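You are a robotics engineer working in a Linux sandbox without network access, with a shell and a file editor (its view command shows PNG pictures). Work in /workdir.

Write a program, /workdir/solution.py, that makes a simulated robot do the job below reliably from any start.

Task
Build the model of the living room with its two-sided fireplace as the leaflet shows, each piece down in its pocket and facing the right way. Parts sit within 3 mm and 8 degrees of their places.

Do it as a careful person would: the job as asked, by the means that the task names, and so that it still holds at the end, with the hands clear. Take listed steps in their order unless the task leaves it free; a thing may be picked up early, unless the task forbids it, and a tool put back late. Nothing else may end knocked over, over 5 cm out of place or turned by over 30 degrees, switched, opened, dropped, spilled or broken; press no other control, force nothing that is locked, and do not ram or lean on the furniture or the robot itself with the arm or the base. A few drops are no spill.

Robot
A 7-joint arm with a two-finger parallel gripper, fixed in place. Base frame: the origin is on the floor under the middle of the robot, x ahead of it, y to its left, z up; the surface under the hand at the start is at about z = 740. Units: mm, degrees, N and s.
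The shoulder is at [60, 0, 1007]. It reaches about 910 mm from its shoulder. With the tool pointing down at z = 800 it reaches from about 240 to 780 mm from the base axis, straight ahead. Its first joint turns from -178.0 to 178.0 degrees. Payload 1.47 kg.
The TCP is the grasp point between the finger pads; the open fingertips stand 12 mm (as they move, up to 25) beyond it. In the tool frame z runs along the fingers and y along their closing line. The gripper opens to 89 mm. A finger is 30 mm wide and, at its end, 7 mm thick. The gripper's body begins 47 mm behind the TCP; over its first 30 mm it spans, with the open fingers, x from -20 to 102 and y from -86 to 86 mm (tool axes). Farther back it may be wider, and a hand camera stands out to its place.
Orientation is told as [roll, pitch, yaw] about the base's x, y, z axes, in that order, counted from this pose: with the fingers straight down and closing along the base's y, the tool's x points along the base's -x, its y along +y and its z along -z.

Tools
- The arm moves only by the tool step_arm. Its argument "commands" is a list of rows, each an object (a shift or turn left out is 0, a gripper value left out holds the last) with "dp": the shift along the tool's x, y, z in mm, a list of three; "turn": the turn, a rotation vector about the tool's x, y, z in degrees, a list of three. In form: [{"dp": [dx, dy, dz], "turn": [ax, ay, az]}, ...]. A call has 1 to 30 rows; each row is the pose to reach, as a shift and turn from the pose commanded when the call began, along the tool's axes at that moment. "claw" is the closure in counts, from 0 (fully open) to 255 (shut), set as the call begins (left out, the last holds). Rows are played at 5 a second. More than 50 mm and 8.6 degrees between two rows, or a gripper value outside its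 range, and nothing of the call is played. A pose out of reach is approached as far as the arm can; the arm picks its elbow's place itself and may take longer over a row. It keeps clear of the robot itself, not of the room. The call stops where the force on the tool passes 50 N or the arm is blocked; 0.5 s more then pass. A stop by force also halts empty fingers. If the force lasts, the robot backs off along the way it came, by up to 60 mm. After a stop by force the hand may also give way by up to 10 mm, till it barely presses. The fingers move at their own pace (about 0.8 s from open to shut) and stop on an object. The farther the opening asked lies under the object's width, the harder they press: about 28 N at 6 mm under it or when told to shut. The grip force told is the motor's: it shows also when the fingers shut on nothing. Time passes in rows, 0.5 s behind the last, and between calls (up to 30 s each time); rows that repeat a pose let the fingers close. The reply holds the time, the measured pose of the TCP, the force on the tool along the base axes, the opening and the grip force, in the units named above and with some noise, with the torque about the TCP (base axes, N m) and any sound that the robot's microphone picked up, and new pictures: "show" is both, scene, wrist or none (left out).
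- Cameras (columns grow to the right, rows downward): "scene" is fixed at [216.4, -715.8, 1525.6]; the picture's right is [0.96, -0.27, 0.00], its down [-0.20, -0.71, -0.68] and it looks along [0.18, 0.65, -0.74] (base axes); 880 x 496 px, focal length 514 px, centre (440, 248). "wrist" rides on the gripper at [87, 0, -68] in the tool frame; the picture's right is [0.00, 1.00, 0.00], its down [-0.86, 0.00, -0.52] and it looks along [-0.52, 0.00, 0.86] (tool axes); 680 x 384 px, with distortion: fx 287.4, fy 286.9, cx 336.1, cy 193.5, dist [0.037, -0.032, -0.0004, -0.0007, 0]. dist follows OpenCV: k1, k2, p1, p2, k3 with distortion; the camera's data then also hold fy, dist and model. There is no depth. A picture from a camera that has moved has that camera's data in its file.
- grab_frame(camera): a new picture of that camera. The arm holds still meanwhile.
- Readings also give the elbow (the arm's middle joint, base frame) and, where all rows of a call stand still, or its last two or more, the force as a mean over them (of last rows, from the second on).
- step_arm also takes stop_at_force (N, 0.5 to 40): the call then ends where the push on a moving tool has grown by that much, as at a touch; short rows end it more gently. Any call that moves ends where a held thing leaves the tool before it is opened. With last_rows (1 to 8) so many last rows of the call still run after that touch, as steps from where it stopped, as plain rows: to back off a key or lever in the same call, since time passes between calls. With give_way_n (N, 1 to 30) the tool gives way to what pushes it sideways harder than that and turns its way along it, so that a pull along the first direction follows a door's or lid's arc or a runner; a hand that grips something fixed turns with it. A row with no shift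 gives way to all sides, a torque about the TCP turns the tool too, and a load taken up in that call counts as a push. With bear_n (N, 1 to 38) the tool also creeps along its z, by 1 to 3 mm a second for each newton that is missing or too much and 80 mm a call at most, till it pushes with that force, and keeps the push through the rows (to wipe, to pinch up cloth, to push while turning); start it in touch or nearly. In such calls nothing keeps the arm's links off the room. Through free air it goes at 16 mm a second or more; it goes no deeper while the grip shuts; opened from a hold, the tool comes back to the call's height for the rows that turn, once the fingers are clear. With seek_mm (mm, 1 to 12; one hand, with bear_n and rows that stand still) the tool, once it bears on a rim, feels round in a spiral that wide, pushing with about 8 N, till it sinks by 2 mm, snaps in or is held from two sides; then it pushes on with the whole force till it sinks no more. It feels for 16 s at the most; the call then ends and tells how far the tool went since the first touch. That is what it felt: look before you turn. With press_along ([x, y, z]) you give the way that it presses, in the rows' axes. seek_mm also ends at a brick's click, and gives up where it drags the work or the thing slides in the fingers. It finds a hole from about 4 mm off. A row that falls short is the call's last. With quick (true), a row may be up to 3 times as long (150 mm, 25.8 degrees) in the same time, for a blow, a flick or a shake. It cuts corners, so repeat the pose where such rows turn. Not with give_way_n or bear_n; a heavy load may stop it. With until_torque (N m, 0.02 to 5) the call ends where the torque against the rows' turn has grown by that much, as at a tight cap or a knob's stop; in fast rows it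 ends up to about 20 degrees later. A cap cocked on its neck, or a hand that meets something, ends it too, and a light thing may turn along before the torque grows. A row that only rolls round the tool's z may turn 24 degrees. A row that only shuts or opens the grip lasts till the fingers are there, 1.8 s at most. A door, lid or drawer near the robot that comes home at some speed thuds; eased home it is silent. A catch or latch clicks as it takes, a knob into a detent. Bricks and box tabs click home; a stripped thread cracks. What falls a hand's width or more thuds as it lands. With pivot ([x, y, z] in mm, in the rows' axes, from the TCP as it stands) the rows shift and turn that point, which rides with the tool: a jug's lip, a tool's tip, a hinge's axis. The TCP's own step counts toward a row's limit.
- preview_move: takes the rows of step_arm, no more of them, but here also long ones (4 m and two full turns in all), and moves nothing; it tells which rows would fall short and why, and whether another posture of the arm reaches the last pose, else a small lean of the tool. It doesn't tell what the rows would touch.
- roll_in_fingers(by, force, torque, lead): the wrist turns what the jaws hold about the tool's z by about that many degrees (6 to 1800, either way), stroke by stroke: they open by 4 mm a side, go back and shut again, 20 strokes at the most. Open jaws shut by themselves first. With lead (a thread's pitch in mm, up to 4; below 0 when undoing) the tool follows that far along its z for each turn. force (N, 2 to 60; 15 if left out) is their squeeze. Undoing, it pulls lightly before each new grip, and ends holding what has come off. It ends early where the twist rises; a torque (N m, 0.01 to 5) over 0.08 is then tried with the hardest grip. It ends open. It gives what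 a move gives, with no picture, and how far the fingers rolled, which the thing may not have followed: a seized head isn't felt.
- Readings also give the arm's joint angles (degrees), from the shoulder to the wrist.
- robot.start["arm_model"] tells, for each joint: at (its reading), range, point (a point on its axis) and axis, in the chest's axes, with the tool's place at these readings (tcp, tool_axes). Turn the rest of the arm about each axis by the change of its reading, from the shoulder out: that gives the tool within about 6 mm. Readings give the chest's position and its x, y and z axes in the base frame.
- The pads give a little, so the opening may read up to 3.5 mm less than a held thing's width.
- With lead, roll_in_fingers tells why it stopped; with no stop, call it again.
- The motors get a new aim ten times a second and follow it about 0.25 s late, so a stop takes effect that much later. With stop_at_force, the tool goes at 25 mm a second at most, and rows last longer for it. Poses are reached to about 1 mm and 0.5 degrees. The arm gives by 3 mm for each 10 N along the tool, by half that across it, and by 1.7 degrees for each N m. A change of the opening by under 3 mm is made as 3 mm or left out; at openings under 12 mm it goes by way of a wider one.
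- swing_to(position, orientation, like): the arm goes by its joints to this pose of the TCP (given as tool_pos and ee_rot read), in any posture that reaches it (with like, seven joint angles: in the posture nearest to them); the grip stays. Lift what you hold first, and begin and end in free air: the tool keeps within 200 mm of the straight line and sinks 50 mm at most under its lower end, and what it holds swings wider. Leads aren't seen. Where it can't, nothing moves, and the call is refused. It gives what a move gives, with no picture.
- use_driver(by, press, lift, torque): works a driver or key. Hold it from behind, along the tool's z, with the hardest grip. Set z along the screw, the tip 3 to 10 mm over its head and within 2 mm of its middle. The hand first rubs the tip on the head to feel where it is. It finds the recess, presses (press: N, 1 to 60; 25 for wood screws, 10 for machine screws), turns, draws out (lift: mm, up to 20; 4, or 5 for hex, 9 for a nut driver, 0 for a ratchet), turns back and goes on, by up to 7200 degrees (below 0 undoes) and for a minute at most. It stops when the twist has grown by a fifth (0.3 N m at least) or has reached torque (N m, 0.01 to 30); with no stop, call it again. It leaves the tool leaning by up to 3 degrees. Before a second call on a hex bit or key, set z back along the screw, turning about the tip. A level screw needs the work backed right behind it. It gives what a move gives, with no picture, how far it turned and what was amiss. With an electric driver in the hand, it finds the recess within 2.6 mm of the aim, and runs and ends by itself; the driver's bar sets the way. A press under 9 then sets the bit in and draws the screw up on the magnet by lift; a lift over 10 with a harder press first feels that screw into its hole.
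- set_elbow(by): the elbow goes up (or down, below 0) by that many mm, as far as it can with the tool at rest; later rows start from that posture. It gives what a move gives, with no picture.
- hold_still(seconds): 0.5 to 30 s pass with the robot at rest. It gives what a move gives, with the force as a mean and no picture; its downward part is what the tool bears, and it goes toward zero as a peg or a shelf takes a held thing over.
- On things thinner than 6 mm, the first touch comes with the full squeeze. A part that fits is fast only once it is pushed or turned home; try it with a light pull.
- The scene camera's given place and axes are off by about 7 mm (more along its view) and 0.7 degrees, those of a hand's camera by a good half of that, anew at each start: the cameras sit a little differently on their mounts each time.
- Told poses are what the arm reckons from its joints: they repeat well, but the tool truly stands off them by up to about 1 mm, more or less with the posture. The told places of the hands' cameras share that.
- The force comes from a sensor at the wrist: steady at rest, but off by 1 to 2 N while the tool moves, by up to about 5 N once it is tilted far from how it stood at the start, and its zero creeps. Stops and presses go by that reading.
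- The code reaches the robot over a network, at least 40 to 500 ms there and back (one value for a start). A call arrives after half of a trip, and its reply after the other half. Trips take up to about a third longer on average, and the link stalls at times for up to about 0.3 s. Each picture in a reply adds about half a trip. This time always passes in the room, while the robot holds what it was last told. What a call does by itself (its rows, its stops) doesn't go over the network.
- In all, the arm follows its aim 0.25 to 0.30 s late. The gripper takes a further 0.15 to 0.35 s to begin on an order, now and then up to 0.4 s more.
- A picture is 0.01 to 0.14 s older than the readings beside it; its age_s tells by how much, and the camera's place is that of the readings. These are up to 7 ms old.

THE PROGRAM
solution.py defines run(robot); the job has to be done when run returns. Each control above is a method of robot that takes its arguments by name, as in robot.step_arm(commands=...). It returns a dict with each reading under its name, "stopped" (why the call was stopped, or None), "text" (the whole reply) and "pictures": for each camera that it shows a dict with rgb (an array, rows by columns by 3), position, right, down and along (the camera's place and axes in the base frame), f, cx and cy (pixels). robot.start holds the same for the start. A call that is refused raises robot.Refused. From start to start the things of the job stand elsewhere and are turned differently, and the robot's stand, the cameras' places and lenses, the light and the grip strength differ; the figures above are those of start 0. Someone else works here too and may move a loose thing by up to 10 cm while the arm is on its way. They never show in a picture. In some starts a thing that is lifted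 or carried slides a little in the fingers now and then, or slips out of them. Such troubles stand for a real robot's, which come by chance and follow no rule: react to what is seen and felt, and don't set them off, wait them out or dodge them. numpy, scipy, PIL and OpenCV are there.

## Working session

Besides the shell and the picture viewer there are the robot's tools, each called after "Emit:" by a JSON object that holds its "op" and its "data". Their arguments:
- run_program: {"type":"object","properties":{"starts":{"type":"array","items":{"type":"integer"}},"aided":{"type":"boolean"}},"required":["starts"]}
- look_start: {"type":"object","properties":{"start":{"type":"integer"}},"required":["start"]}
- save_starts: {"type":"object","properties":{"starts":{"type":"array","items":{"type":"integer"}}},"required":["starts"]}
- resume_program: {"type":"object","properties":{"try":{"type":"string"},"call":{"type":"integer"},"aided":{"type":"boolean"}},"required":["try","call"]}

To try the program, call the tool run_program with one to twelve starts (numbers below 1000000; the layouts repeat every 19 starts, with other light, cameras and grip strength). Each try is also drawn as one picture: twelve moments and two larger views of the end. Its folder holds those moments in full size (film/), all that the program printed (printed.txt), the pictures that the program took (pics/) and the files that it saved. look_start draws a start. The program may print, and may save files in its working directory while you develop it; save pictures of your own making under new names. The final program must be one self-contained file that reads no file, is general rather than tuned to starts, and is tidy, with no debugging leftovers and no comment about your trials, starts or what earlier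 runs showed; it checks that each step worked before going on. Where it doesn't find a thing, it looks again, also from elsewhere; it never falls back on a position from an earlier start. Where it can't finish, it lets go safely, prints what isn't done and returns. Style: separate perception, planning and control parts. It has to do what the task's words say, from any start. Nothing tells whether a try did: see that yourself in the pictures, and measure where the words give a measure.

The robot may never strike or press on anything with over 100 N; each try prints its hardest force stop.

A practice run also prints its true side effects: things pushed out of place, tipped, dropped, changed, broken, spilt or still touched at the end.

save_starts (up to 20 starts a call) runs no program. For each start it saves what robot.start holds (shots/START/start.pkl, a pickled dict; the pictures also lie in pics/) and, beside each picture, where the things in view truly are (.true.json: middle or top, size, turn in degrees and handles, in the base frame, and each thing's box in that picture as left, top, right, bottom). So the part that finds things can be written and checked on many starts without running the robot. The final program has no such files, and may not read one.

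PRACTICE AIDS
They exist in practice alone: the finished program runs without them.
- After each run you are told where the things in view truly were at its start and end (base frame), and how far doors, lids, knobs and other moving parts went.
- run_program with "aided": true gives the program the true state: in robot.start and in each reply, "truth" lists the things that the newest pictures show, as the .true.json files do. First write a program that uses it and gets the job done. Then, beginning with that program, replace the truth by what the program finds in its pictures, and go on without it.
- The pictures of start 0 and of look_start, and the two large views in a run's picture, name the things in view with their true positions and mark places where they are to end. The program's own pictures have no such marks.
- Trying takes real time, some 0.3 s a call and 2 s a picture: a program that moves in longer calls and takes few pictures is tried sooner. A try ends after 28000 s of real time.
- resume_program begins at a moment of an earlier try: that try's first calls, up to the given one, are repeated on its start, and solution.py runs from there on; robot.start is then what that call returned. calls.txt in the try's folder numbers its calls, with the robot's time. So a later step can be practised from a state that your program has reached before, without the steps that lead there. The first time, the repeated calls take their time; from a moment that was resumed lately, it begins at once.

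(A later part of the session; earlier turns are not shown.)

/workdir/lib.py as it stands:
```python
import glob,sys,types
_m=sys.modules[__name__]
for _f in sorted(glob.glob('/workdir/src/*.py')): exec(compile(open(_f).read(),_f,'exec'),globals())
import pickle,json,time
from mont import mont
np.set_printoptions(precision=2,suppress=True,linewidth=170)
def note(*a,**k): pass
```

```bash
cd /workdir && cat src/e_finding.py
```

```text
# ======================================================================================
# Perception: finding the trays and the pieces
# ======================================================================================

CELL, LAYER = 2.5, 3.0


def colour_codes(colours):
    return (np.clip(colours, 0, 255).astype(np.int32) >> 2) @ np.array([4096, 64, 1], np.int32)


@cache
def likeness(material, darkest):
    """For each colour code, how well it passes for the material: in shade, in full light or with a sheen."""
    colours, best = lattice(*[np.arange(2, 256, 4)] * 3), np.inf
    sheens = (0, 12, 24) if material in (RED, LEAF, GREEN, BRASS, NAVY, SHADE) else (0, 8)
    for paint, sheen in itertools.product(np.array(PAINTS[material], float), sheens):
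        shade = np.clip((colours - sheen) @ paint / (paint @ paint), darkest, 1.15)
        error = np.linalg.norm(colours - sheen - shade[:, None] * paint, axis=1)
        best = np.minimum(best, error / (4 + 0.035 * shade * paint.max()))
    return robust_weights(best, 2.0).astype(np.float32)


def colour_support(shape, pose, views, others):
    """How well the colours seen on the shape's faces fit their materials."""
    skin, scores, weights = shape.skin, [0.0], [1e-6]
    points, normals = apply(pose, skin.point), skin.normal @ pose[:3, :3].T
    for view in views:
        facing = dot(normals, unit(view.eye - points))
        seen = facing > 0.25
        seen[seen] = view.shows(points[seen] + 0.3 * normals[seen], [Body(shape, pose), *others])
        codes = colour_codes(sample(view.image, view.project(points[seen])))
        for material in set(skin.material[seen]):
            these = skin.material[seen] == material
            scores.extend(likeness(material, 0.42)[codes[these]])
            weights.extend((facing * skin.area)[seen][these])
    return np.average(scores, weights=weights)


@cache
def top_view(shape, rest):
    """The resting shape from above: places and materials of its top, of its surroundings, and its level edges."""
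    pose = shape.rests[rest]
    eye, step = apply(inverse(pose), 5000 * UP), np.clip(shape.radius / 7, 3.5, 6)
    skin = shape.skin.where(shape.skin.normal @ pose[2, :3] > 0.5)
    skin = skin.where(~shape.hides(skin.point + 0.3 * skin.normal, eye))
    top = Samples(point=apply(pose, skin.point), material=skin.material)
    edges = shape.contours(eye)
    edges = edges.where((np.abs(edges.along @ pose[2, :3]) < 0.5) & (edges.bend > -10))
    outward = unit(edges.outward @ pose[:3, :3].T * [1, 1, 0])
    edges = Samples(point=apply(pose, edges.point), angle=heading((edges.along @ pose[:3, :3].T).T),
                    outward=outward, material=edges.materials.max(1))
    beside = Samples(point=edges.point + 5 * edges.outward, material=edges.material)
    beside = beside.where(cKDTree(top.point[:, :2]).query(beside.point[:, :2])[0] > 4.5)
    return [part.where(thinned(part.point, size * step)) for part, size in ((top, 1.2), (beside, 1.5), (edges, 1))]


class Evidence:
    """The colours and level edges on which several views agree, in layers above a patch of ground."""

    def __init__(self, views, frame, half_size, ground):
        self.frame, self.border = frame, round(60 / CELL)
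        axes = [CELL * np.arange(-n - self.border, n + self.border + 1) for n in np.round(np.divide(half_size, CELL))]
        self.ground = apply(frame, lattice(*axes, [0])).reshape(len(axes[0]), len(axes[1]), 3)
        self.ground[..., 2] = ground(self.ground)
        self.views = [(view, cv2.GaussianBlur(view.image, (0, 0), 0.5 * CELL * view.scale_at(frame[:3, 3]).clip(0.5, 2)))
                      for view in views]
        self.layer, self.colour = cache(self.layer), cache(self.colour)

    def layer(self, level):
        """Each view's colour codes and share of the vote, and the edges' doubled angles as two parts."""
        codes, shares, edges = [], [], []
        for view, image in self.views:
            pixels = view.project(self.ground + UP * level * LAYER)
            colours = sample(image, pixels)
            shades = np.log(colours + 15)
            shades = 3 * shades - 2 * shades.mean(-1, keepdims=True)
            dx, dy = (cv2.Sobel(shades, -1, *order, scale=0.125) for order in ((0, 1), (1, 0)))
            xx, yy, xy = dot(dx, dx), dot(dy, dy), dot(dx, dy)
            edges.append(np.array([yy - xx, -2 * xy]) / (xx + yy + 0.006))
            codes.append(colour_codes(colours))
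            shares.append(cv2.erode(sample(view.open_mask, pixels, cv2.INTER_NEAREST), np.ones((3, 3))))
        shares = np.array(shares, np.float32) / np.maximum(np.sum(shares, 0), min(2.5, len(shares))).astype(np.float32)
        return np.array(codes), shares, (shares[:, None] * edges).sum(0)

    def colour(self, material, level):
        codes, shares, _ = self.layer(level)
        return (likeness(material, 0.6)[codes] * shares).sum(0)

    def scores(self, shape, rest, yaw):
        """For each place on the patch, how well the shape, resting there so turned, explains the views."""
        size = np.array(self.ground.shape[:2]) - 2 * self.border
        top, beside, edges = top_view(shape, rest)

        def windows(part):
            cells = np.rint(part.point @ turn(UP * yaw).T / [CELL, CELL, LAYER]).astype(int)
            corners = np.clip(cells[:, :2] + self.border, 0, 2 * self.border)
            return [(level, np.s_[..., i:i + size[0], j:j + size[1]]) for (i, j), level in zip(corners, cells[:, 2])]

        inside, outside = (sum(self.colour(material, level)[window] for material, (level, window)
                               in zip(part.material, windows(part))) / max(part.count, 1) for part in (top, beside))
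        doubled = direction_parts(2 * (edges.angle + yaw))
        outline = sum(np.tensordot(parts, self.layer(level)[2][window], 1)
                      for parts, (level, window) in zip(doubled, windows(edges))) / edges.count
        return (np.maximum(outline, 0) + 0.5 * np.maximum(inside - outside, 0)) * (0.25 + inside)

    def guesses(self, shape, rest, count):
        """The most promising poses of the shape in that rest, as (score, pose), the best first."""
        options, period = [], 360 if rest else 360 / shape.folds if shape.folds else 1
        width = np.linalg.norm(top_view(shape, rest)[2].point[:, :2], axis=1).max()
        for yaw in spread(0, period, np.degrees(4.5 / width)):
            scores = self.scores(shape, rest, yaw)
            peaks = np.flatnonzero(scores == cv2.dilate(scores, np.ones((9, 9))))
            for peak in peaks[np.argsort(-scores.flat[peaks])[:3]]:
                place = self.ground[tuple(np.add(np.unravel_index(peak, scores.shape), self.border))]
                options.append((scores.flat[peak], flat_pose(*place, yaw + heading(self.frame[:3, 0])) @ shape.rests[rest]))
        chosen = []
        for score, pose in sorted(options, key=lambda option: -option[0]):
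            if len(chosen) < count and not any(alike(shape, pose, other, 12, 35) for _, other in chosen):
                chosen.append((score, pose))
        return chosen


def direction_parts(angles):
    return np.c_[np.cos(np.radians(angles)), np.sin(np.radians(angles))].astype(np.float32)


def nearest_twin(shape, pose, other):
    """Of the poses in which the shape looks just as in this one, the nearest to the other."""
    between = pose[:3, :3].T @ other[:3, :3]
    spin = heading([between[0, 0] + between[1, 1], between[1, 0] - between[0, 1]])
    return pose @ flat_pose(0, 0, 0, spin - (wrap(spin, 360 / shape.folds) if shape.folds else 0))


def alike(shape, pose, other, distance, angle):
    turned = twist_between(nearest_twin(shape, pose, other), other)[3:]
    apart = apply(pose, shape.middle) - apply(other, shape.middle)
    return np.linalg.norm(apart) < distance and np.linalg.norm(turned) < angle


def settle(shape, pose, views, others, ground, reaches):
    """The shape's pose by the views: flat on its ground if they allow that, else as they show it."""
    free = fit_pose(shape, pose, views, others, [5, 5, 3, 3, 3, 6], reaches)
    rest = max(shape.rests, key=lambda rest: rest[2, :3] @ free[2, :3])
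    middle, between = apply(free, shape.middle), free[:3, :3] @ rest[:3, :3].T
    yaw = heading([between[0, 0] + between[1, 1], between[1, 0] - between[0, 1]])
    flat = flat_pose(*middle[:2], ground(middle), yaw) @ rest
    gaps = (apply(flat, shape.edges.point) - apply(free, shape.edges.point))
    if np.abs(gaps).max() > 5:
        return free
    flat = fit_pose(shape, flat, views, others, [2, 2, 0.4, 0.01, 0.01, 3], (2, 2))
    supports = [edge_support(shape, option, views, others)[0] for option in (flat, free)]
    return flat if supports[0] > supports[1] - 0.04 else free


def credit(body, views, others):
    """From 0 to 1, how well the views bear the body out."""
    support, amount = edge_support(body.shape, body.pose, views, others)
    return support * min(1, amount / 15) * colour_support(body.shape, body.pose, views, others)


def recognise(evidence, views, kinds, known, ground, lying):
    """Pieces of the listed kinds that stand, or else lie, on the evidence's patch."""
    guesses = []
    for kind in sorted(set(kinds)):
        shape = SHAPES[kind]
        for rest in range(len(shape.rests) if lying else 1):
            guesses += [(score, Body(shape, pose, kind)) for score, pose in evidence.guesses(shape, rest, 3 + 2 * kinds.count(kind))]
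    guesses = [(score, body) for score, body in guesses if score > 0.14 and not any(map(body.overlaps, known))]
    rated = []
    for score, body in guesses:
        if not any(better > 1.7 * score and body.overlaps(rival) for better, rival in guesses):
            body = Body(body.shape, fit_pose(body.shape, body.pose, views, known, [5, 5, 3, 3, 3, 6], (5, 4, 3, 2)), body.kind)
            rated.append((credit(body, views, known), body))
    found, kinds = [], list(kinds)
    for score, body in sorted(rated, key=lambda item: -item[0]):
        if score > 0.2 and body.kind in kinds and not any(map(body.overlaps, known + found)):
            body.pose = settle(body.shape, body.pose, views, known + found, ground, (3, 2, 2))
            body.score = (score, credit(body, views, known + found), [round(s,2) for s,b in rated if b is not body and b.overlaps(body) and not (b.kind==body.kind and alike(b.shape,b.pose,body.pose,3,10))])  # DEBUG
            if credit(body, views, known + found) > (0.3 if lying else 0.45):
                found.append(body)
                kinds.remove(body.kind)
    return found


def find_tray(views, table, side):
    """The tray on one side of the plate, by the wood of its rim; None if there is none."""
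    frame = table @ flat_pose(side * 320, 0, 0)
    ground = apply(frame, lattice(*[CELL * np.arange(-130, 131)] * 2, [TRAY.high[2]]))
    wood = np.mean([likeness(WOOD, 0.6)[colour_codes(sample(v.image, v.project(ground)))] for v in views], 0).reshape(261, -1)
    wood = np.maximum(cv2.morphologyEx(wood, cv2.MORPH_TOPHAT, np.ones((7, 7))), 0)
    rim = (TRAY.material_at(lattice(*[CELL * np.arange(-85, 86)] * 2, [8])) == WOOD).reshape(171, -1).astype(np.float32)
    found = []
    for yaw in np.arange(-30, 30.1, 1):
        turned = cv2.warpAffine(rim / rim.sum(), cv2.getRotationMatrix2D((85, 85), yaw, 1), rim.shape)
        _, score, _, (column, row) = cv2.minMaxLoc(cv2.matchTemplate(wood, turned, cv2.TM_CCORR))
        found.append((score, CELL * (row - 45), CELL * (column - 45), yaw))
    score, x, y, yaw = max(found)
    pose = fit_pose(TRAY, frame @ flat_pose(x, y, 0, yaw), views, [], [5, 5, 0.01, 0.01, 0.01, 1], (3, 2, 2))
    return Body(TRAY, pose, "tray") if score > 0.2 else None


@dataclass
class Workplace:
    """What is known of the table: the plate, the trays, the loose pieces and those that are built in."""

    table: np.ndarray
    plate: Body
    trays: list = field(default_factory=list)
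    loose: list = field(default_factory=list)
    built: dict = field(default_factory=dict)

    def bodies(self, *without):
        return [body for body in (self.plate, *self.trays, *self.loose, *self.built.values()) if body not in without]

    def pieces(self, *without):
        return self.bodies(self.plate, *self.trays, *without)

    def ground(self, points):
        in_tray = np.any([np.zeros(points.shape[:-1]), *(tray.covers(points) for tray in self.trays)], 0)
        return self.table[2, 3] + np.maximum(PLATE_SIZE[2] * self.plate.covers(points), TRAY_FLOOR * in_tray)

    def side_of(self, point):
        """-1 left of the plate, 1 right of it and 0 between."""
        x = apply(inverse(self.table), point)[0]
        return int(np.sign(x) * (abs(x) > PLATE_SIZE[0] / 2 + 5))

    def support(self, step):
        return next((body for body in self.built.values() if body.kind == step.on), self.plate)

    def place(self, step):
        return self.support(step).pose @ step.place

    def move_plate(self, pose):
        """Takes the plate, with all that is built on it, to stand at the pose."""
        change = pose @ inverse(self.plate.pose)
        for body in (self.plate, *self.built.values()):
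            body.pose = change @ body.pose

    def missing(self):
        """The kinds of the pieces whose whereabouts are unknown."""
        kinds = [step.kind for step in LEAFLET]
        for body in self.pieces():
            kinds.remove(body.kind)
        return kinds
```

```bash
cd /workdir && cat src/f_planning.py src/g_grasping.py
```

```text
# ======================================================================================
# Planning: what is in the way, where to look from, and how to get there
# ======================================================================================

MAP_LOW, MAP_SIZE = np.array([-720, -380]), np.array([1440, 800])
MAX_LEAN = 58.0
FINGER_GAP = 5.0


def block_skin(block, step):
    """Points on those faces of a part of the hand that can look downward."""
    points = lattice(*[np.linspace(low, high, int(np.ceil((high - low) / step)) + 1) for low, high in block.T])
    return points[np.isclose(points[:, 0], block[0, 0]) | np.isclose(points, block[1])[:, [0, 2]].any(1)]


@cache
def hand_points(opening):
    """The hand's outline in the tool frame; the fingertips also as they stand once they have closed on a piece."""
    fingers, closed = finger_blocks(opening), finger_blocks(max(opening - 2 * FINGER_GAP - 2, 0))
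    fingers[:4, 1, 2] += closed[0, 1, 2] - fingers[0, 1, 2]
    return np.vstack([block_skin(block, 6) for block in fingers[:4]]
                     + [block_skin(block, 10) for block in (*fingers[4:], *BODY_BLOCKS)])


def apply_all(poses, points):
    return points @ poses[:, :3, :3].transpose(0, 2, 1) + poses[:, None, :3, 3]


class Terrain:
    """The height of whatever stands on the table, on a millimetre map; what clears it can also be lifted."""

    def __init__(self, frame, bodies):
        self.local = inverse(frame)
        x, y = np.meshgrid(*[low + np.arange(size) for low, size in zip(MAP_LOW, MAP_SIZE)], indexing="ij", sparse=True)
        behind = y - BACK_OF_WORKPLACE
        self.heights = np.maximum(behind * np.where(behind > 185, 10, 1.75), 135 * ((behind > 0) & (np.abs(x) > 250)))
        self.heights = (self.heights + frame[2, 3]).astype(np.float32)
        self.add(bodies)

    def add(self, bodies):
        for body in bodies:
            points = body.points
            np.maximum.at(self.heights, self.cells(points), points[:, 2])
        self.heights = cv2.morphologyEx(self.heights, cv2.MORPH_CLOSE, np.ones((5, 5)))
        self.widened = {}

    def plus(self, body):
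        terrain = copy.copy(self)
        terrain.heights = self.heights.copy()
        terrain.add([body])
        return terrain

    def raised(self, height):
        terrain = copy.copy(self)
        terrain.heights, terrain.widened = np.maximum(self.heights, np.float32(height)), {}
        return terrain

    def cells(self, points):
        cells = np.clip(np.rint(apply(self.local, points)[..., :2] - MAP_LOW).astype(int), 0, MAP_SIZE - 1)
        return cells[..., 0], cells[..., 1]

    def heights_within(self, margin):
        """The map of the greatest height within the margin of each place."""
        if margin not in self.widened:
            kind = cv2.MORPH_ELLIPSE if margin < 10 else cv2.MORPH_RECT
            self.widened[margin] = cv2.dilate(self.heights, cv2.getStructuringElement(kind, (2 * margin + 1,) * 2))
        return self.widened[margin]

    def headroom(self, poses, points, *margins):
        """For each margin and pose, how far the points that ride with the pose stay above the terrain."""
        placed = apply_all(poses, points)
        cells = self.cells(placed)
        return np.array([(placed[..., 2] - self.heights_within(margin)[cells]).min(1) for margin in margins])


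def parking_spots(workplace, terrain, shape, count):
    """Level, free places for the shape, with as much room round them as can be had and well within reach."""
    places = apply(workplace.table, lattice(np.arange(-520, 521, 8), np.arange(-165, 141, 8), [0]))
    places[:, 2] = workplace.ground(places)
    raised = lambda height: ndimage.distance_transform_edt(terrain.heights[::2, ::2] < height) * 2
    cells = tuple(np.array(terrain.cells(places)) // 2)
    low = ndimage.distance_transform_edt(np.abs(cv2.Laplacian(terrain.heights[::2, ::2], -1)) < 2)[cells] * 2
    tall = raised(workplace.table[2, 3] + 22)[cells]
    merit = np.minimum(low - shape.radius, 25) + 0.5 * np.minimum(tall, 150) - 0.15 * np.abs(np.linalg.norm(places[:, :2], axis=1) - 500)
    merit[(low < shape.radius + 4) | workplace.plate.covers(places) | (terrain.heights[terrain.cells(places)] > places[:, 2] + 2)] = -np.inf
    spots = []
    while len(spots) < count and np.isfinite(merit.max()):
        spots.append(places[merit.argmax()])
        merit[np.linalg.norm(places - spots[-1], axis=1) < 150] = -np.inf
    return spots


def glide(start, goal, about=0.0, step=40.0):
    """Poses on the straight way to the goal, short enough for rows; the hand yaws by roughly the given angle."""
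    (yaw, lean), (end_yaw, end_lean) = split_turn(start[:3, :3]), split_turn(goal[:3, :3])
    spin, shift = about + wrap(end_yaw - yaw - about), goal[:3, 3] - start[:3, 3]
    count = int(max(np.linalg.norm(shift) / step, (abs(spin) + 1.1 * np.linalg.norm(end_lean - lean)) / 7.8)) + 1
    return [make_pose(start[:3, 3] + share * shift, hand_turn(yaw + share * spin, lean + share * (end_lean - lean)))
            for share in np.arange(1, count + 1) / count]


def at_height(pose, height):
    return shifted(pose, UP * (height - pose[2, 3]))


class Navigator:
    """Finds reachable, free hand poses and the ways between them."""

    def __init__(self, kinematics, hub):
        self.kinematics, self.hub = kinematics, hub

    def sweep(self, start, goal):
        """The straight way on which the wrist turns within its range."""
        first, last = self.kinematics.solve([start, goal])[0]
        return glide(start, goal, (last[0] - first[0]) - (last[6] - first[6]))

    def reaches(self, path):
        joints, reached = self.kinematics.solve(path)
        return reached.all() and np.all(np.abs(np.diff(joints, axis=0)) < 35)

    def route(self, terrain, start, goal, points):
        """Up, across as low as is safe, and down: directly if the arm can, else by way of the hub."""
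        yaw, end_yaw = split_turn(start[:3, :3])[0], split_turn(goal[:3, :3])[0]
        stops = [[]] + [[make_pose(self.hub, hand_turn(angle))] for angle in (yaw, end_yaw, heading(self.hub) + 180)]
        options = []
        for via in stops:
            corners = [start] + [at_height(pose, max(start[2, 3], goal[2, 3])) for pose in via] + [goal]
            across = np.array([start] + [pose for a, b in zip(corners, corners[1:]) for pose in self.sweep(a, b)])
            fine = np.array([pose for a, b in zip(across, across[1:]) for pose in glide(a, b, step=18)])
            room = terrain.headroom(fine, points, 16)[0] - 14
            height = (fine[:, 2, 3] - room).max() if room.min() < 0 else 0
            across[:, 2, 3] = np.maximum(across[:, 2, 3], height)
            path = glide(start, across[0]) + list(across) + [across[-1]] + glide(across[-1], goal)
            if self.reaches(path):
                options.append((height + 60 * len(via), len(options), path))
                if height < self.hub[2]:
                    break
        return min(options)[2] if options else None

    def viewpoint(self, terrain, camera, target, eye, preferred_yaw=None):
        """The hand pose, leaning as little as it can, that puts the camera at the eye, facing the target."""
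        along = unit(target - eye)
        right = unit(np.cross(along, direction(45) + UP))
        poses = np.array([make_pose(eye, np.c_[right, np.cross(along, right), along] @ turn(UP * roll)) @ inverse(camera)
                          for roll in range(0, 360, 12)])
        cost = angle_between(poses[:, :3, 2], -UP)
        joints, usable = self.kinematics.solve(poses)
        usable &= (cost < MAX_LEAN) & (np.abs(joints[:, 6]) < 160)
        usable &= terrain.headroom(poses, hand_points(FULL_OPENING), 16)[0] > 16
        if preferred_yaw is not None:
            cost += 0.1 * np.abs(wrap(heading(-poses[:, :3, 0].T) - preferred_yaw))
        return poses[np.where(usable, cost, np.inf).argmin()] if usable.any() else None

    def tour(self, terrain, camera, frame, stations, start):
        """Viewpoints, in a handy order, for rows of target x and y, bearing, angle from the vertical and distance."""
        poses = []
        for x, y, bearing, slant, distance in stations:
            target, bearing = apply(frame, [x, y, 22]), bearing + heading(frame[:3, 0])
            for swerve, share in ((0, 1), (20, 1), (-20, 1), (0, 0.6), (45, 0.8), (-45, 0.8)):
                angle = np.radians(slant * share)
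                eye = target + distance * (np.sin(angle) * direction(bearing + swerve) + np.cos(angle) * UP)
                pose = self.viewpoint(terrain, camera, target, eye, bearing + 180)
                if pose is not None:
                    poses.append(pose)
                    break
        wrist = self.kinematics.solve([start] + poses)[0][:, 6]
        return [poses[i] for i in np.argsort(wrist[1:] * -np.sign(wrist[0]))]


# ======================================================================================
# Planning: how to hold a piece, and by which moves to bring it to its place
# ======================================================================================

PAD_WIDTH, PAD_LENGTH, JAW_DEPTH = 30, 39, 54
NOTHING = -999.0


def thickness_maps(shape, axes):
    """The shape's two outer faces along the middle one of the axes, on a millimetre grid round its middle."""
    half = np.abs(axes.T) @ (shape.high - shape.middle)
    grids = [np.arange(-np.ceil(h) - 1, np.ceil(h) + 1, step) + step / 2 for h, step in zip(half, (1, 0.5, 1))]
    solid = (shape.material_at(shape.middle + lattice(*grids) @ axes.T) != AIR).reshape([len(g) for g in grids])
    faces = [np.where(solid, side * grids[1][:, None] + 0.25, NOTHING).max(1) for side in (1, -1)]
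    return np.stack(faces, -1).astype(np.float32), np.array([grids[0][0], grids[2][0]])


def pad_fits(shape, axes, faces, corner, swing):
    """The grasps with the hand swung so far about its closing line, rated by where the pads touch."""
    hand = axes @ turn([0, swing, 0])
    mass, depths = (shape.centre_of_mass - shape.middle) @ hand, (shape.edges.point - shape.middle) @ hand[:, 2]
    sides, ends = mass[0] + np.arange(-24, 25, 6), np.arange(min(depths.max() - 2, depths.min() + JAW_DEPTH), depths.min() + 3, -2.5)
    tips = lattice(sides, [0], ends)
    pad = lattice(spread(-PAD_WIDTH / 2, PAD_WIDTH / 2, 1), [0], spread(-JAW_DEPTH, 0, 1))
    between = sample(faces, ((tips[:, None] + pad) @ turn([0, swing, 0]).T)[..., [2, 0]] - corner[::-1], cv2.INTER_NEAREST)
    outer = between.max(1)
    touch = (between > outer[:, None] - 0.9).all(-1) & (pad[:, 2] > -PAD_LENGTH)
    width, area = outer.sum(1), np.maximum(touch.sum(1), 1)
    centre = touch @ pad / area[:, None]
    spreads = np.sqrt(np.maximum(touch @ pad ** 2 / area[:, None] - centre ** 2, 0.01))[:, [0, 2]]
    tips[:, 1] = (outer[:, 0] - outer[:, 1]) / 2
    cost = (10 / np.linalg.norm(spreads, axis=1) + 3 / spreads.min(1) + np.linalg.norm((tips + centre - mass) * [1, 0.7, 0.3], axis=1) / 10
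            + (centre[:, 0] / 7) ** 2 + (3 / np.minimum(centre[:, 2], -0.5)) ** 2 + (centre[:, 2] / 30) ** 2)
    good = (width > 3) & (width < FULL_OPENING - 2 * FINGER_GAP) & (area > 15) & (cost < 12)
    places = shape.middle + (tips[good] - UP * tip_length(width[good])[:, None]) @ hand.T
    poses = [make_pose(place, hand @ turn(UP * flip)) for place in places for flip in (0, 180)]
    return Samples(pose=np.reshape(poses, (-1, 4, 4)), width=np.repeat(width[good], 2), cost=np.repeat(cost[good], 2))


@cache
def grasps(shape, from_above):
    """Ways to hold the shape: the tool's pose in its axes, the width held, and a cost for a weak hold."""
    found = []
    for axes in (np.eye(3), turn(UP * 90), turn([90, 0, 0]))[:3 - from_above]:
        if shape.folds or abs(axes[0, 1]) < 0.5:
            faces, corner = thickness_maps(shape, axes)
            found += [pad_fits(shape, axes, faces, corner, swing) for swing in (range(135, 226, 15) if from_above else range(0, 360, 15))]
    return Samples.joined(found)


def twins(shape, pose):
    """The poses in which the shape looks the same; for a round one, some of them."""
    if shape.folds:
        return np.array([pose @ flat_pose(0, 0, 0, 360 / shape.folds * i) for i in range(shape.folds)])
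    if abs(pose[2, 2]) < 0.9:
        return np.array([pose @ flat_pose(0, 0, 0, heading(pose[2, :2]))])
    return np.array([pose @ flat_pose(0, 0, 0, spin) for spin in range(0, 360, 18)])


def opening_for(width):
    return min(2 * round(width / 2 + FINGER_GAP), FULL_OPENING)


def lean_cost(tools):
    return (angle_between(tools[..., :3, 2], -UP) / 32) ** 2


@dataclass
class Transfer:
    """One move of a piece: the tool's pose in its axes, the width held, and its poses before and after."""

    grasp: np.ndarray
    width: float
    source: np.ndarray
    target: np.ndarray
    cost: float


class GraspPlanner:
    """Chooses the grasps that bring one piece to a pose, setting it down in between if need be."""

    def __init__(self, kinematics, camera, terrain, shape):
        self.kinematics, self.camera, self.terrain, self.shape = kinematics, camera, terrain, shape

    def room_costs(self, pose, tools, widths):
        """What speaks against the hand at each of these poses, round the piece at its pose, for lack of room."""
        costs, openings = np.empty(len(tools)), np.array([opening_for(width) for width in widths])
        with_piece = self.terrain.plus(Body(self.shape, pose))
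        for opening in np.unique(openings):
            points, these = hand_points(opening), np.flatnonzero(openings == opening)
            for rows in np.array_split(these, len(these) // 200 + 1):
                room = self.terrain.headroom(tools[rows], points, 2, 4, 7, 12)
                tight = [2, 0.8, 0.3] @ (room[1:] < 1.5) + 1.5 * np.exp((1.5 - room[0].clip(0)) / 2)
                costs[rows] = np.where(with_piece.headroom(tools[rows], points, 2)[0] > 1.5, tight, np.inf)
        eyes = (tools @ self.camera)[:, :3, 3]
        sights = eyes[:, None] + (apply(pose, self.shape.middle) - eyes)[:, None] * np.linspace(0.1, 0.9, 17)[:, None]
        return costs + 2 * (sights[..., 2] < self.terrain.heights[self.terrain.cells(sights)]).any(1)

    def reach_costs(self, tools):
        """What speaks against the arm's posture at these poses and above them."""
        _, kinds, kind_of = np.unique(np.round(tools[:, :3] * [20, 20, 20, 0.08]), True, True, axis=0)
        joints, reached = self.kinematics.solve(tools[kinds])
        reached &= self.kinematics.solve([shifted(tool, 90 * UP) for tool in tools[kinds]])[1]
        wrist = np.abs(joints[:, 6])
        return np.where(reached & (wrist < 162), (wrist / 160) ** 6 + 2 * (42 / joints[:, 3]) ** 6, np.inf)[kind_of.ravel()]

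    def rate(self, pose, options):
        """For each grasp, its least cost with the piece so placed, and the twin of the pose that gives it."""
        poses = twins(self.shape, pose)
        tools = poses[:, None] @ options.pose
        usable = (np.abs(tools[..., 2, 1]) < 0.3) & (angle_between(tools[..., :3, 2], -UP) < MAX_LEAN + 5)
        costs = np.where(usable, lean_cost(tools), np.inf)
        if usable.any():
            costs[usable] += self.room_costs(pose, tools[usable], np.broadcast_to(options.width, usable.shape)[usable])
        usable = np.isfinite(costs)
        if usable.any():
            costs[usable] += self.reach_costs(tools[usable])
        return Samples(cost=costs.min(0), pose=poses[costs.argmin(0)])

    @staticmethod
    def link(options, source, target):
        costs = options.cost + source.cost + target.cost
        best = costs.argmin()
        return Transfer(options.pose[best], options.width[best], source.pose[best], target.pose[best], costs[best])

    def options(self, *poses):
        return grasps(self.shape, all(pose[2, 2] > 0.9 for pose in poses))

    def direct(self, source, target):
        """The cheapest single transfer; its cost is infinite if there is none."""
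        options = self.options(source, target)
        bound = options.cost + sum(lean_cost(twins(self.shape, pose)[0] @ options.pose) for pose in (source, target))
        order, found = np.argsort(bound), []
        for first in range(0, len(order), 80):
            if found and min(transfer.cost for transfer in found) < bound[order[first]] + 1:
                break
            some = options.where(order[first:first + 80])
            found.append(self.link(some, self.rate(source, some), self.rate(target, some)))
        return min(found, key=lambda transfer: transfer.cost)

    def plan(self, source, target, parking):
        """The first transfer of the cheapest chain from source to target, and the cost of the chain."""
        best = self.direct(source, target)
        first, total = best, best.cost
        for rests in (self.shape.rests[:1], self.shape.rests):
            if total < (14 if len(rests) == 1 else np.inf):
                break
            stops = [pose for rest in rests for pose in parking(rest)]
            options = self.options(source, target, *stops)
            options = options.where(options.cost < options.cost.min() + 6)
            start, goal, *stops = [self.rate(pose, options) for pose in (source, target, *stops)]
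            onward = np.array([self.link(options, stop, goal).cost + 3 for stop in stops])
            hops = np.array([[(options.cost + a.cost + b.cost).min() + 3 for b in stops] for a in stops])
            for _ in range(2):
                onward = np.minimum(onward, (hops + onward).min(1))
            for stop, remainder in zip(stops, onward):
                transfer = self.link(options, start, stop)
                if transfer.cost + remainder < total:
                    first, total = transfer, transfer.cost + remainder
        return first, total
```

```bash
cd /workdir && cat src/h_control.py; cat dev/log.py; cat plan_test.py; cat show.py; cat data.py; cat det.py; ls
```

```text
# ======================================================================================
# Control: the arm
# ======================================================================================


class Setback(Exception):
    """A step went wrong in a way that a fresh look and a new try may mend."""


class Arm:
    """Plays planned poses on the robot and keeps its latest reading."""

    def __init__(self, robot):
        self.robot, self.reading = robot, robot.start

    @property
    def pose(self):
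        return tool_pose(self.reading)

    @property
    def opening(self):
        return self.reading["gripper_width"]

    def play(self, poses, look=False, **options):
        """One call of step_arm; True if nothing stopped it."""
        steps = inverse(self.pose) @ np.array(poses)
        rows = [{"dp": step[:3, 3].tolist(), "turn": turn_vector(step[:3, :3]).tolist()} for step in steps]
        self.reading = self.robot.step_arm(commands=rows, show="wrist" if look else "none", **options)
        return not self.reading["stopped"]

    def limber_up(self):
        """Turns the wrist away from its limit and raises the elbow, the posture that all plans assume."""
        spin = np.clip(self.reading["joint angles"][6], -75, 75)
        self.follow(glide(self.pose, nudged(self.pose, np.r_[0, 0, 0, spin * UP])))
        self.reading = self.robot.set_elbow(by=150)

    def follow(self, path, look=False, **options):
        """Along the path, in as many calls as it needs, with a picture at the end if wanted."""
        path = list(path) + [path[-1]] * (3 if look else 1)
        while path:
            turned = Rotation.from_matrix(np.array(path)[:30, :3, :3] @ self.pose[:3, :3].T).magnitude()
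            count = int(np.argmax(np.r_[turned > np.radians(165), True]))
            count -= 4 * (0 < len(path) - count < 4)
            if not self.play(path[:count], look and count == len(path), **options):
                return False
            path = path[count:]
        return True

    def creep(self, goal, step, force, look=False):
        """Straight to the goal in rows of that length; False if a touch ended the move."""
        return self.follow(glide(self.pose, goal, step=step), look, stop_at_force=force)

    def align(self, goal):
        """Takes out what is left between the pose and a goal close by, as far as the arm's smallest step allows."""
        for _ in range(3):
            if np.all(np.abs(twist_between(self.pose, goal)) < [0.5, 0.5, 1.5, 0.5, 0.5, 0.35]):
                break
            self.follow(glide(self.pose, goal, step=5))

    def ease_in(self):
        """Pushes lightly downward and gives way sideways, so that a rim's bevel guides the piece; then eases off."""
        self.play([self.pose] * 12, bear_n=5, give_way_n=1, press_along=(self.pose[:3, :3].T @ -UP).tolist())
        self.play([shifted(self.pose, UP * np.clip(self.reading["force"][2] / 2.5 - 0.5, 0, 2))])

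    def rest(self, look=False, opening=None):
        """Stands still, while the fingers go to the opening if one is given."""
        options = {} if opening is None else {"claw": claw_for(opening)}
        return self.play([self.pose] * (1 if opening is None else 4), look, **options)


def claw_for(opening):
    return int(round(255 * (1 - opening / FULL_OPENING)))


# ======================================================================================
# Control: looking round
# ======================================================================================

# Rows of target x and y on the table, bearing, angle from the vertical and distance of the camera.
PLATE_STATIONS = [(-100, -45, 0, 31, 250), (100, 45, 0, 31, 250), (100, -45, 180, 31, 250), (-100, 45, 180, 31, 250),
                  (0, 0, 90, 31, 260), (0, 0, 270, 31, 260), (0, 0, 45, 4, 250), (0, 0, 225, 4, 250),
                  (0, 0, 170, 52, 280), (0, 0, 330, 52, 280)]
SIDES = (-1, 1)


def stations_round(x, y, turned=0):
    return [(x, y, bearing + turned, 31, 320) for bearing in range(0, 360, 60)] + [(x, y, turned, 3, 330)]


class Scout:
    """Moves the camera round and keeps the knowledge of the workplace up to date."""

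    def __init__(self, arm):
        self.arm, self.mount, self.gain = arm, np.eye(4), 1.0
        self.workplace = self.navigator = None
        self.kinematics = Kinematics(arm.reading)
        self.camera = inverse(arm.pose) @ self.view().pose

    def view(self):
        return View(self.arm.reading, mount=self.mount, gain=self.gain)

    def terrain(self, *without):
        """The terrain as known; while a piece is missing, it may stand anywhere."""
        workplace = self.workplace
        terrain = Terrain(workplace.table, workplace.bodies(*without))
        heights = [SHAPES[kind].high[2] for kind in workplace.missing()]
        return terrain.raised(workplace.table[2, 3] + max(heights) + 10) if heights else terrain

    def visit(self, stations):
        """Readings with pictures from those of the stations that the arm can get to."""
        terrain, readings = self.terrain(), []
        for pose in self.navigator.tour(terrain, self.camera, self.workplace.table, stations, self.arm.pose):
            path = self.navigator.route(terrain, self.arm.pose, pose, hand_points(FULL_OPENING))
            if path and self.arm.follow(path, look=True, claw=0):
                readings.append(self.arm.reading)
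        return readings

    def views(self, stations):
        return [View(reading, mount=self.mount, gain=self.gain) for reading in self.visit(stations)]

    def lay_out(self, plate):
        table = flat_pose(*plate[:2, 3], plate[2, 3] - PLATE_SIZE[2], heading(plate[:3, 0]))
        self.workplace = Workplace(table, Body(PLATE, plate, "plate"))
        self.navigator = Navigator(self.kinematics, apply(table, [0, -80, 240]))

    def find_plate(self):
        """Finds the plate from afar, then measures it, and with it the camera's mount and colours, from close by."""
        views = [View(self.arm.reading, "scene"), self.view()]
        self.arm.limber_up()
        plate, _ = search_plate(views, np.array([450, 0, 760.0]), 520, np.arange(0, 360, 4), 5)
        plate, _ = search_plate(views, plate[:3, 3], 30, heading(plate[:3, 0]) + np.arange(-4, 4, 0.5), 2.5)
        self.lay_out(plate)
        readings = self.visit(PLATE_STATIONS)
        self.mount, plate = calibrate([View(reading) for reading in readings], plate)
        self.gain = white_balance([View(reading, mount=self.mount) for reading in readings], plate)
        self.camera = self.camera @ self.mount
        self.lay_out(plate)
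        note("cal", mount=self.mount, gain=self.gain, plate=plate)  # DEBUG

    def survey(self):
        """Finds the trays and the pieces in and beside them."""
        workplace = self.workplace
        seen = {side: self.views(stations_round(335 * side, -10)) for side in SIDES}
        workplace.trays = [tray for side in SIDES if (tray := find_tray(seen[side], workplace.table, side))]
        self.identify(seen)

    def identify(self, seen):
        workplace = self.workplace
        evidence = {side: Evidence(views, workplace.table @ flat_pose(360 * side, -10, 0), (185, 205), workplace.ground)
                    for side, views in seen.items()}
        for lying, side in itertools.product((False, True), seen):
            workplace.loose += recognise(evidence[side], seen[side], workplace.missing(), workplace.pieces(), workplace.ground, lying)
        note("found", loose=[(b.kind, b.pose) for b in workplace.loose], trays=[b.pose for b in workplace.trays])  # DEBUG

    def search(self, sides, turned=0):
        """Looks the sides over again: forgets what is gone from its place there, and finds what is missing."""
        workplace = self.workplace
        seen = {side: self.views(stations_round(335 * side, -10, turned)) for side in sides}
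        for piece in list(workplace.loose):
            views = seen.get(workplace.side_of(piece.middle))
            if views:
                piece.pose = settle(piece.shape, piece.pose, views, workplace.pieces(piece), workplace.ground, (3, 2, 2))
                if credit(piece, views, workplace.pieces(piece)) < 0.35:
                    workplace.loose.remove(piece)
        self.identify(seen)


# ======================================================================================
# Control: taking a piece and putting it down
# ======================================================================================


class Handler:
    """Carries out one transfer, checking by sight and touch as it goes."""

    def __init__(self, scout, piece, transfer):
        self.scout, self.arm, self.workplace = scout, scout.arm, scout.workplace
        self.piece, self.transfer = piece, transfer
        self.opening, self.grip = opening_for(transfer.width), inverse(transfer.grasp)
        self.terrain = scout.terrain(piece)

    @property
    def others(self):
        return self.workplace.bodies(self.piece)

    def travel(self, terrain, goal, points, **options):
        path = self.scout.navigator.route(terrain, self.arm.pose, goal, points)
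        if not path or not self.arm.follow(path, look=True, **options):
            raise Setback("the way is not free")

    def above(self, terrain, tool, points, least):
        """The pose over the given one at which the points clear the terrain round them."""
        return shifted(tool, UP * max(least, 16 - terrain.headroom(tool[None], points, 16)[0, 0]))

    def sight_piece(self, views):
        """Refits the piece where it stands, and gives the pose from which to grip it."""
        piece = self.piece
        before = piece.pose
        piece.pose = fit_pose(piece.shape, piece.pose, views, self.others, [2, 2, 0.3, 0.1, 0.1, 2], (6, 4, 3, 2, 2))
        note("sight", kind=piece.kind, pose=piece.pose, moved=twist_between(before, piece.pose), credit=credit(piece, views[-1:], self.others))  # DEBUG
        if credit(piece, views[:1], self.others) < 0.25:
            raise Setback("the piece is not where it was")
        return nearest_twin(piece.shape, piece.pose, self.transfer.source) @ self.transfer.grasp

    def take(self):
        piece, points = self.piece, hand_points(self.opening)
        terrain = self.terrain.plus(piece)
        hover = self.above(terrain, self.transfer.source @ self.transfer.grasp, points, 60)
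        self.travel(terrain, hover, points, claw=claw_for(self.opening))
        views = [self.scout.view()]
        tool = self.sight_piece(views)
        self.arm.align(at_height(tool, hover[2, 3]))
        if not self.arm.creep(shifted(tool, 4 * UP), 5, 4, look=True):
            raise Setback("the fingers met something")
        tool = self.sight_piece(views + [self.scout.view()])
        if not self.arm.creep(tool, 1, 3):
            note("floor")  # DEBUG
            self.arm.follow([shifted(self.arm.pose, UP)])
        piece.pose = nearest_twin(piece.shape, piece.pose, self.transfer.source)
        self.grip = inverse(self.arm.pose) @ piece.pose
        self.arm.rest(opening=0)
        note("closed", width=self.arm.opening, want=self.transfer.width, grip=self.grip, plan=inverse(self.transfer.grasp))  # DEBUG
        if not -4.5 < self.arm.opening - self.transfer.width < 2.5:
            raise Setback("the fingers did not close on the piece")
        self.arm.creep(shifted(self.arm.pose, 12 * UP), 3, 8, look=True)
        self.sight_grip([0.5, 1, 0.2, 0.5, 0.5, 1.5])

    def sight_grip(self, freedom):
        """Refits the piece in the fingers."""
        piece, view = self.piece, self.scout.view()
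        before = self.grip
        frame = make_pose(apply(view.tool @ self.grip, piece.shape.middle), view.tool[:3, :3])
        piece.pose = fit_pose(piece.shape, view.tool @ self.grip, [view], self.others, freedom, (5, 4, 3, 2, 2), frame)
        self.grip = inverse(view.tool) @ piece.pose
        note("grip", kind=piece.kind, grip=self.grip, moved=twist_between(before, self.grip), support=edge_support(piece.shape, piece.pose, [view], self.others), width=self.arm.opening)  # DEBUG

    def sight_place(self, step):
        """Refits the plate and the piece that is to bear this one, and gives the tool's pose for the place."""
        workplace, view = self.workplace, self.scout.view()
        self.sight_grip([0.5, 0.5, 0.2, 0.3, 0.5, 0.5])
        plate, support = workplace.plate, workplace.support(step)
        before = workplace.place(step)
        frame = make_pose(workplace.place(step)[:3, 3])
        workplace.move_plate(fit_pose(PLATE, plate.pose, [view], workplace.pieces(), [1, 1, 0.5, 0.1, 0.1, 0.5], (5, 3, 2, 2), frame))
        if support is not plate:
            support.pose = fit_pose(support.shape, support.pose, [view], workplace.bodies(support), [0.4, 0.4, 0.05, 0.02, 0.02, 0.7], (3, 2, 2))
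        note("place", plate=plate.pose, place=workplace.place(step), moved=twist_between(before, workplace.place(step)), support=edge_support(support.shape, support.pose, [view], workplace.bodies(support)))  # DEBUG
        return nearest_twin(self.piece.shape, workplace.place(step), self.piece.pose) @ inverse(self.grip)

    def load_points(self):
        piece = self.piece.shape
        return np.vstack([hand_points(self.opening), apply(self.grip, np.vstack([piece.skin.point, piece.edges.point]))])

    def insert(self, step):
        points = self.load_points()
        hover = self.above(self.terrain, self.transfer.target @ inverse(self.grip), points, step.depth + 20)
        self.travel(self.terrain, hover, points)
        tool = self.sight_place(step)
        self.arm.align(at_height(tool, hover[2, 3]))
        self.arm.creep(shifted(tool, (step.depth + 3) * UP), 4, 3, look=True)
        for attempt in range(4):
            tool = self.sight_place(step)
            self.arm.align(shifted(tool, (step.depth + 2.5) * UP))
            err = twist_between(tool, self.arm.pose)  # DEBUG
            self.arm.creep(shifted(tool, -2.5 * UP), 0.8, 2.5)
            left = self.arm.pose[2, 3] - tool[2, 3]
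            first = left  # DEBUG
            if left > 1.5:
                self.arm.ease_in()
                left = self.arm.pose[2, 3] - tool[2, 3]
            note("insert", first=first, left=left, err=err, force=self.arm.reading["force"], stopped=bool(self.arm.reading["stopped"]))  # DEBUG
            self.arm.rest(look=True)
            if left < 1.8:
                break
        self.release(nearest_twin(self.piece.shape, self.workplace.place(step), self.piece.pose))

    def set_down(self):
        points, tool = self.load_points(), self.transfer.target @ inverse(self.grip)
        self.travel(self.terrain, self.above(self.terrain, tool, points, 25), points)
        self.sight_grip([0.5, 0.5, 0.2, 0.3, 0.5, 0.5])
        tool = self.transfer.target @ inverse(self.grip)
        self.arm.creep(shifted(tool, 4 * UP), 4, 3)
        self.arm.creep(shifted(tool, -3 * UP), 0.8, 2)
        self.release(self.transfer.target)

    def release(self, pose):
        piece = self.piece
        piece.pose = pose
        self.arm.rest(opening=self.opening)
        self.arm.creep(self.above(self.terrain.plus(piece), self.arm.pose, hand_points(self.opening), 45), 5, 6, look=True)
        view = self.scout.view()
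        seen = fit_pose(piece.shape, pose, [view], self.others, [2, 2, 1, 2, 2, 3], (6, 4, 3, 2, 2))
        note("released", kind=piece.kind, moved=twist_between(pose, seen), credit=credit(Body(piece.shape, seen), [view], self.others))  # DEBUG


# ======================================================================================
# Control: the job
# ======================================================================================


def plan_transfer(scout, piece, target):
    terrain = scout.terrain(piece)

    def parking(rest):
        yaws = range(0, 360, 90) if piece.shape.folds or rest[2, 2] < 0.9 else [0]
        spots = parking_spots(scout.workplace, terrain, piece.shape, 2)
        return [flat_pose(*spot, yaw + heading(spot) + 45 * count) @ rest for count, spot in enumerate(spots) for yaw in yaws]

    return GraspPlanner(scout.kinematics, scout.camera, terrain, piece.shape).plan(piece.pose, target, parking)


def build_in(scout, step):
    workplace = scout.workplace
    for _ in range(4):
        plans = [(*plan_transfer(scout, piece, workplace.place(step)), piece) for piece in workplace.loose if piece.kind == step.kind]
        transfer, total, piece = min(plans, key=lambda plan: plan[1])
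        note("plan", kind=step.kind, cost=transfer.cost, total=total, width=transfer.width, grasp=transfer.grasp, source=transfer.source, target=transfer.target)  # DEBUG
        if not np.isfinite(total):
            raise Setback("no grasp")
        handler = Handler(scout, piece, transfer)
        handler.take()
        if transfer.cost < total:
            handler.set_down()
            continue
        handler.insert(step)
        workplace.loose.remove(piece)
        workplace.built[step] = piece
        return


def run(robot):
    scout = Scout(Arm(robot))
    scout.find_plate()
    scout.survey()
    for step in LEAFLET:
        build_in(scout, step)
import pickle, traceback
LOG, CALLS = [], []
def note(what, **kw): LOG.append(dict(what=what, call=len(CALLS), **kw))
class Proxy:
    def __init__(self, robot):
        self._r = robot; self.start = robot.start; self.Refused = robot.Refused
    def __getattr__(self, name):
        f = getattr(self._r, name)
        def g(**kw):
            r = f(**kw)
            s = dict(r); s['pictures'] = {c: {k: v for k, v in p.items() if k != 'rgb'} for c, p in (r.get('pictures') or {}).items()}
            CALLS.append((name, kw, s)); return r
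        return g
_run = run
def run(robot):
    try: _run(Proxy(robot))
    except Exception: print(len(CALLS), ' '.join(l.strip() for l in traceback.format_exc().splitlines() if 'File' in l or l[0]!=' ')[-260:], CALLS[-1][2]['stopped'])
    finally: pickle.dump((LOG, CALLS, robot.start), open('log.pkl', 'wb'))
from data import *
import geo,sys
R=found()
for i in map(int,sys.argv[1:]):
    st=geo.start(i);kin=Kinematics(st);v=View(st);cam=inverse(v.tool)@v.told
    m,p=CAL[i];table=flat_pose(*p[:2,3],p[2,3]-20,heading(p[:3,0]))
    W=Workplace(table,Body(PLATE,p,'plate'),[Body(TRAY,q,'tray') for q in R[i][1]],[Body(SHAPES[k],q,k) for k,q in R[i][0]])
    t=time.time();out=[]
    for step in LEAFLET:
        for hop in range(4):
            opts=[]
            for b in [b for b in W.loose if b.kind==step.kind]:
                T=Terrain(table,W.bodies(b));G=GraspPlanner(kin,cam,T,b.shape)
                def parking(rest):
                    yaws=range(0,360,90) if (b.shape.folds or rest[2,2]<.9) else [0]
                    return [flat_pose(*s,y+heading(s)+45*(k%2))@rest for k,s in enumerate(parking_spots(W,T,b.shape,2)) for y in yaws]
                tr,total=G.plan(b.pose,W.place(step),parking);opts.append((total,len(opts),b,tr))
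            total,_,b,tr=min(opts)
            tool=tr.source@tr.grasp
            if total>8.5 or hop: out.append(f"{step.kind}:{total:.1f}/{tr.cost:.1f} w{tr.width:.0f} lean{angle_between(tool[:3,2],-UP):.0f} tip{apply(tr.grasp,[0,0,tip_length(tr.width)]).round()}")
            if not np.isfinite(total): b.pose=W.place(step);break
            b.pose=tr.target
            if alike(b.shape,b.pose,W.place(step),1,1): break
        W.loose.remove(b);W.built[step]=b
    print(i,round(time.time()-t),'; '.join(out),flush=True)
from lib import *
import sys
def load(run): 
    d=glob.glob(f'/workdir/runs/{run}*')[0];return (d,*pickle.load(open(d+'/log.pkl','rb')))
def fmt(v):
    if isinstance(v,np.ndarray): return str(v.round(2)) if v.ndim==1 else None
    if isinstance(v,(float,np.floating)): return f'{v:.2f}'
    if isinstance(v,tuple): return ' '.join(map(fmt,v))
    if isinstance(v,list) and len(v)>7: return None
    if isinstance(v,list) and v and isinstance(v[0],np.ndarray): return None
    return str(v)
def rview(d,LOG,CALLS,call):
    cal=[e for e in LOG if e['what']=='cal'][0];r=dict(CALLS[call-1][2]);p=dict(r['pictures']['wrist'])
    p['rgb']=cv2.imread(sorted(glob.glob(d+'/pics/*_wrist.png'),key=lambda f:int(f.split('/')[-1].split('_')[0]))[sum('wrist' in c[2]['pictures'] for c in CALLS[:call])])[...,::-1];r['pictures']={'wrist':p}
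    return View(r,mount=cal['mount'],gain=cal['gain'])
def draw(v,bodies,s=1.4):
    im=cv2.resize(np.clip(v.image,0,255)[...,::-1].astype(np.uint8),None,fx=s,fy=s,interpolation=cv2.INTER_CUBIC)
    for b in bodies:
        cs=visible_contours(v,b.shape,b.pose,[o for o in bodies if o is not b])
        for q in (v.project(apply(b.pose,cs.point))+.5)*s: cv2.circle(im,(int(q[0]),int(q[1])),0,(0,255,0),1)
    return im
def ev(LOG,what,call): return [e for e in LOG if e['what']==what and e['call']<=call][-1]
if __name__=='__main__':
    d,LOG,CALLS,st=load(sys.argv[1]);a,b=(int(x) for x in sys.argv[2:4]);only=sys.argv[4:]
    for e in LOG:
        if a<=e['call']<=b and (not only or e['what'] in only): print(e['call'],e['what'],' '.join(f'{k}={fmt(v)}' for k,v in e.items() if k not in('what','call') and fmt(v)))
from lib import *
import os
def log(i): return pickle.load(open([f for f in glob.glob(f'/workdir/runs/00[789]_start{i}/log.pkl')][0],'rb'))
def truth(i):
    T={}
    for c in ('scene','wrist'):
        for t in json.load(open(f'/workdir/shots/{i}/pics/000_{c}.true.json'))['things']: T[(t['name'],tuple(t['centre']))]=t
    return list(T.values())
CAL=pickle.load(open('/workdir/cal.pkl','rb')) if os.path.exists('/workdir/cal.pkl') else {}
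def views(i):
    m,p=CAL[i];L=log(i)
    return {tag:[View(r,mount=m) for r in L if r['tag']==tag] for tag in ('plate',-1,1)},p
def crop(v,P,half=45,out=180,draw=None):
    c=v.project(np.array(P,float));s=out/(2*half*v.scale_at(np.array(P,float)))
    M=np.array([[s,0,out/2-s*c[0]],[0,s,out/2-s*c[1]]])
    im=np.clip(cv2.warpAffine(v.image,M,(out,out),flags=cv2.INTER_CUBIC),0,255)[:,:,::-1].astype(np.uint8).copy()
    for b,col in draw or []:
        cs=visible_contours(v,b.shape,b.pose,[])
        for q in v.project(apply(b.pose,cs.point))*s+M[:,2]:
            if 0<=q[0]<out-1 and 0<=q[1]<out-1: im[int(q[1]+.5),int(q[0]+.5)]=col
    return im
NAMES={'model hearth':'hearth','model log fire':'fire','model firebox':'firebox','model mantel':'mantel','model chimney':'chimney','model sofa corner':'corner','model sofa seat':'seat','model coffee table':'coffee table','model media unit':'media unit','model television':'television','model ottoman':'ottoman','model armchair':'armchair','model pedestal table':'pedestal','model vase':'vase','model window seat':'window','model floor lamp':'lamp','model potted plant':'plant'}
def true_pose(t):
    n=NAMES[t['name']];return n,flat_pose(*t['centre'][:2],t['foot_top_z'][0],t['yaw']+180*(n in('seat','corner','armchair')))
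def scene(i):
    m,p=CAL[i];L=log(i);g=white_balance([View(r,mount=m) for r in L[:7]],p)
    V={tag:[View(r,mount=m,gain=g) for r in L if r['tag']==tag] for tag in ('plate',-1,1)}
    table=flat_pose(*p[:2,3],p[2,3]-20,heading(p[:3,0]))
    return V,p,table
def found():
    R={}
    for f in ('d1.pkl','d2.pkl'): R.update(pickle.load(open('/workdir/'+f,'rb')))
    return R
def u8(a): return np.clip(a,0,255)[...,::-1].astype(np.uint8).copy()
from data import *
import sys
ALL=list(SHAPES)+['seat','armchair','ottoman'];R={}
for i in map(int,sys.argv[2:]):
    V,p,table=scene(i);T=[true_pose(t) for t in truth(i)];t=time.time()
    trays=[find_tray(V[side],table,side) for side in (-1,1)];plate=Body(PLATE,p)
    def ground(P): return table[2,3]+np.maximum(20*plate.covers(P),5*np.any([b.covers(P) for b in trays],0))
    Es={side:Evidence(V[side],table@flat_pose(side*360,-10,0),(185,205),ground) for side in (-1,1)}
    left=list(ALL);found=[]
    for lying in (False,True):
        for side in (-1,1):
            f=recognise(Es[side],V[side],left,found,ground,lying);found+=f
            for b in f: left.remove(b.kind)
    out=[]
    for b in found:
        c=[twist_between(q,nearest_twin(b.shape,b.pose,q)) for n,q in T if n==b.kind];e=min(c,key=lambda e:np.linalg.norm(e[:3])) if c else np.zeros(6)
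        tilt=angle_between(b.pose[:3,2],UP);bad=np.abs(e).max()>1.3 and np.abs(e[:3]).max()<50
        if bad or tilt>.2 or b.score[1]<.5 or max(b.score[2]+[0])>.8*b.score[0]: out.append(f"   {b.kind} {b.score[0]:.2f} {b.score[1]:.2f} riv {max(b.score[2]+[0])} tilt {tilt:.1f} {e.round(1) if bad else ''}")
    print(i,'missing',left,round(time.time()-t));print('\n'.join(out))
    R[i]=([(b.kind,b.pose) for b in found],[b.pose for b in trays])
pickle.dump(R,open(sys.argv[1],'wb'))
base0.py
build.py
cal.pkl
crops.py
d1.pkl
d2.pkl
data.py
det.py
dev
dimfit.py
geo.py
he0.pkl
items.pkl
lathefit.py
lib.py
mont.py
o1
o2
pics
plan_test.py
platefit.py
plates.pkl
runs
shots
show.py
solution.py
src
start0
t.py
v
```

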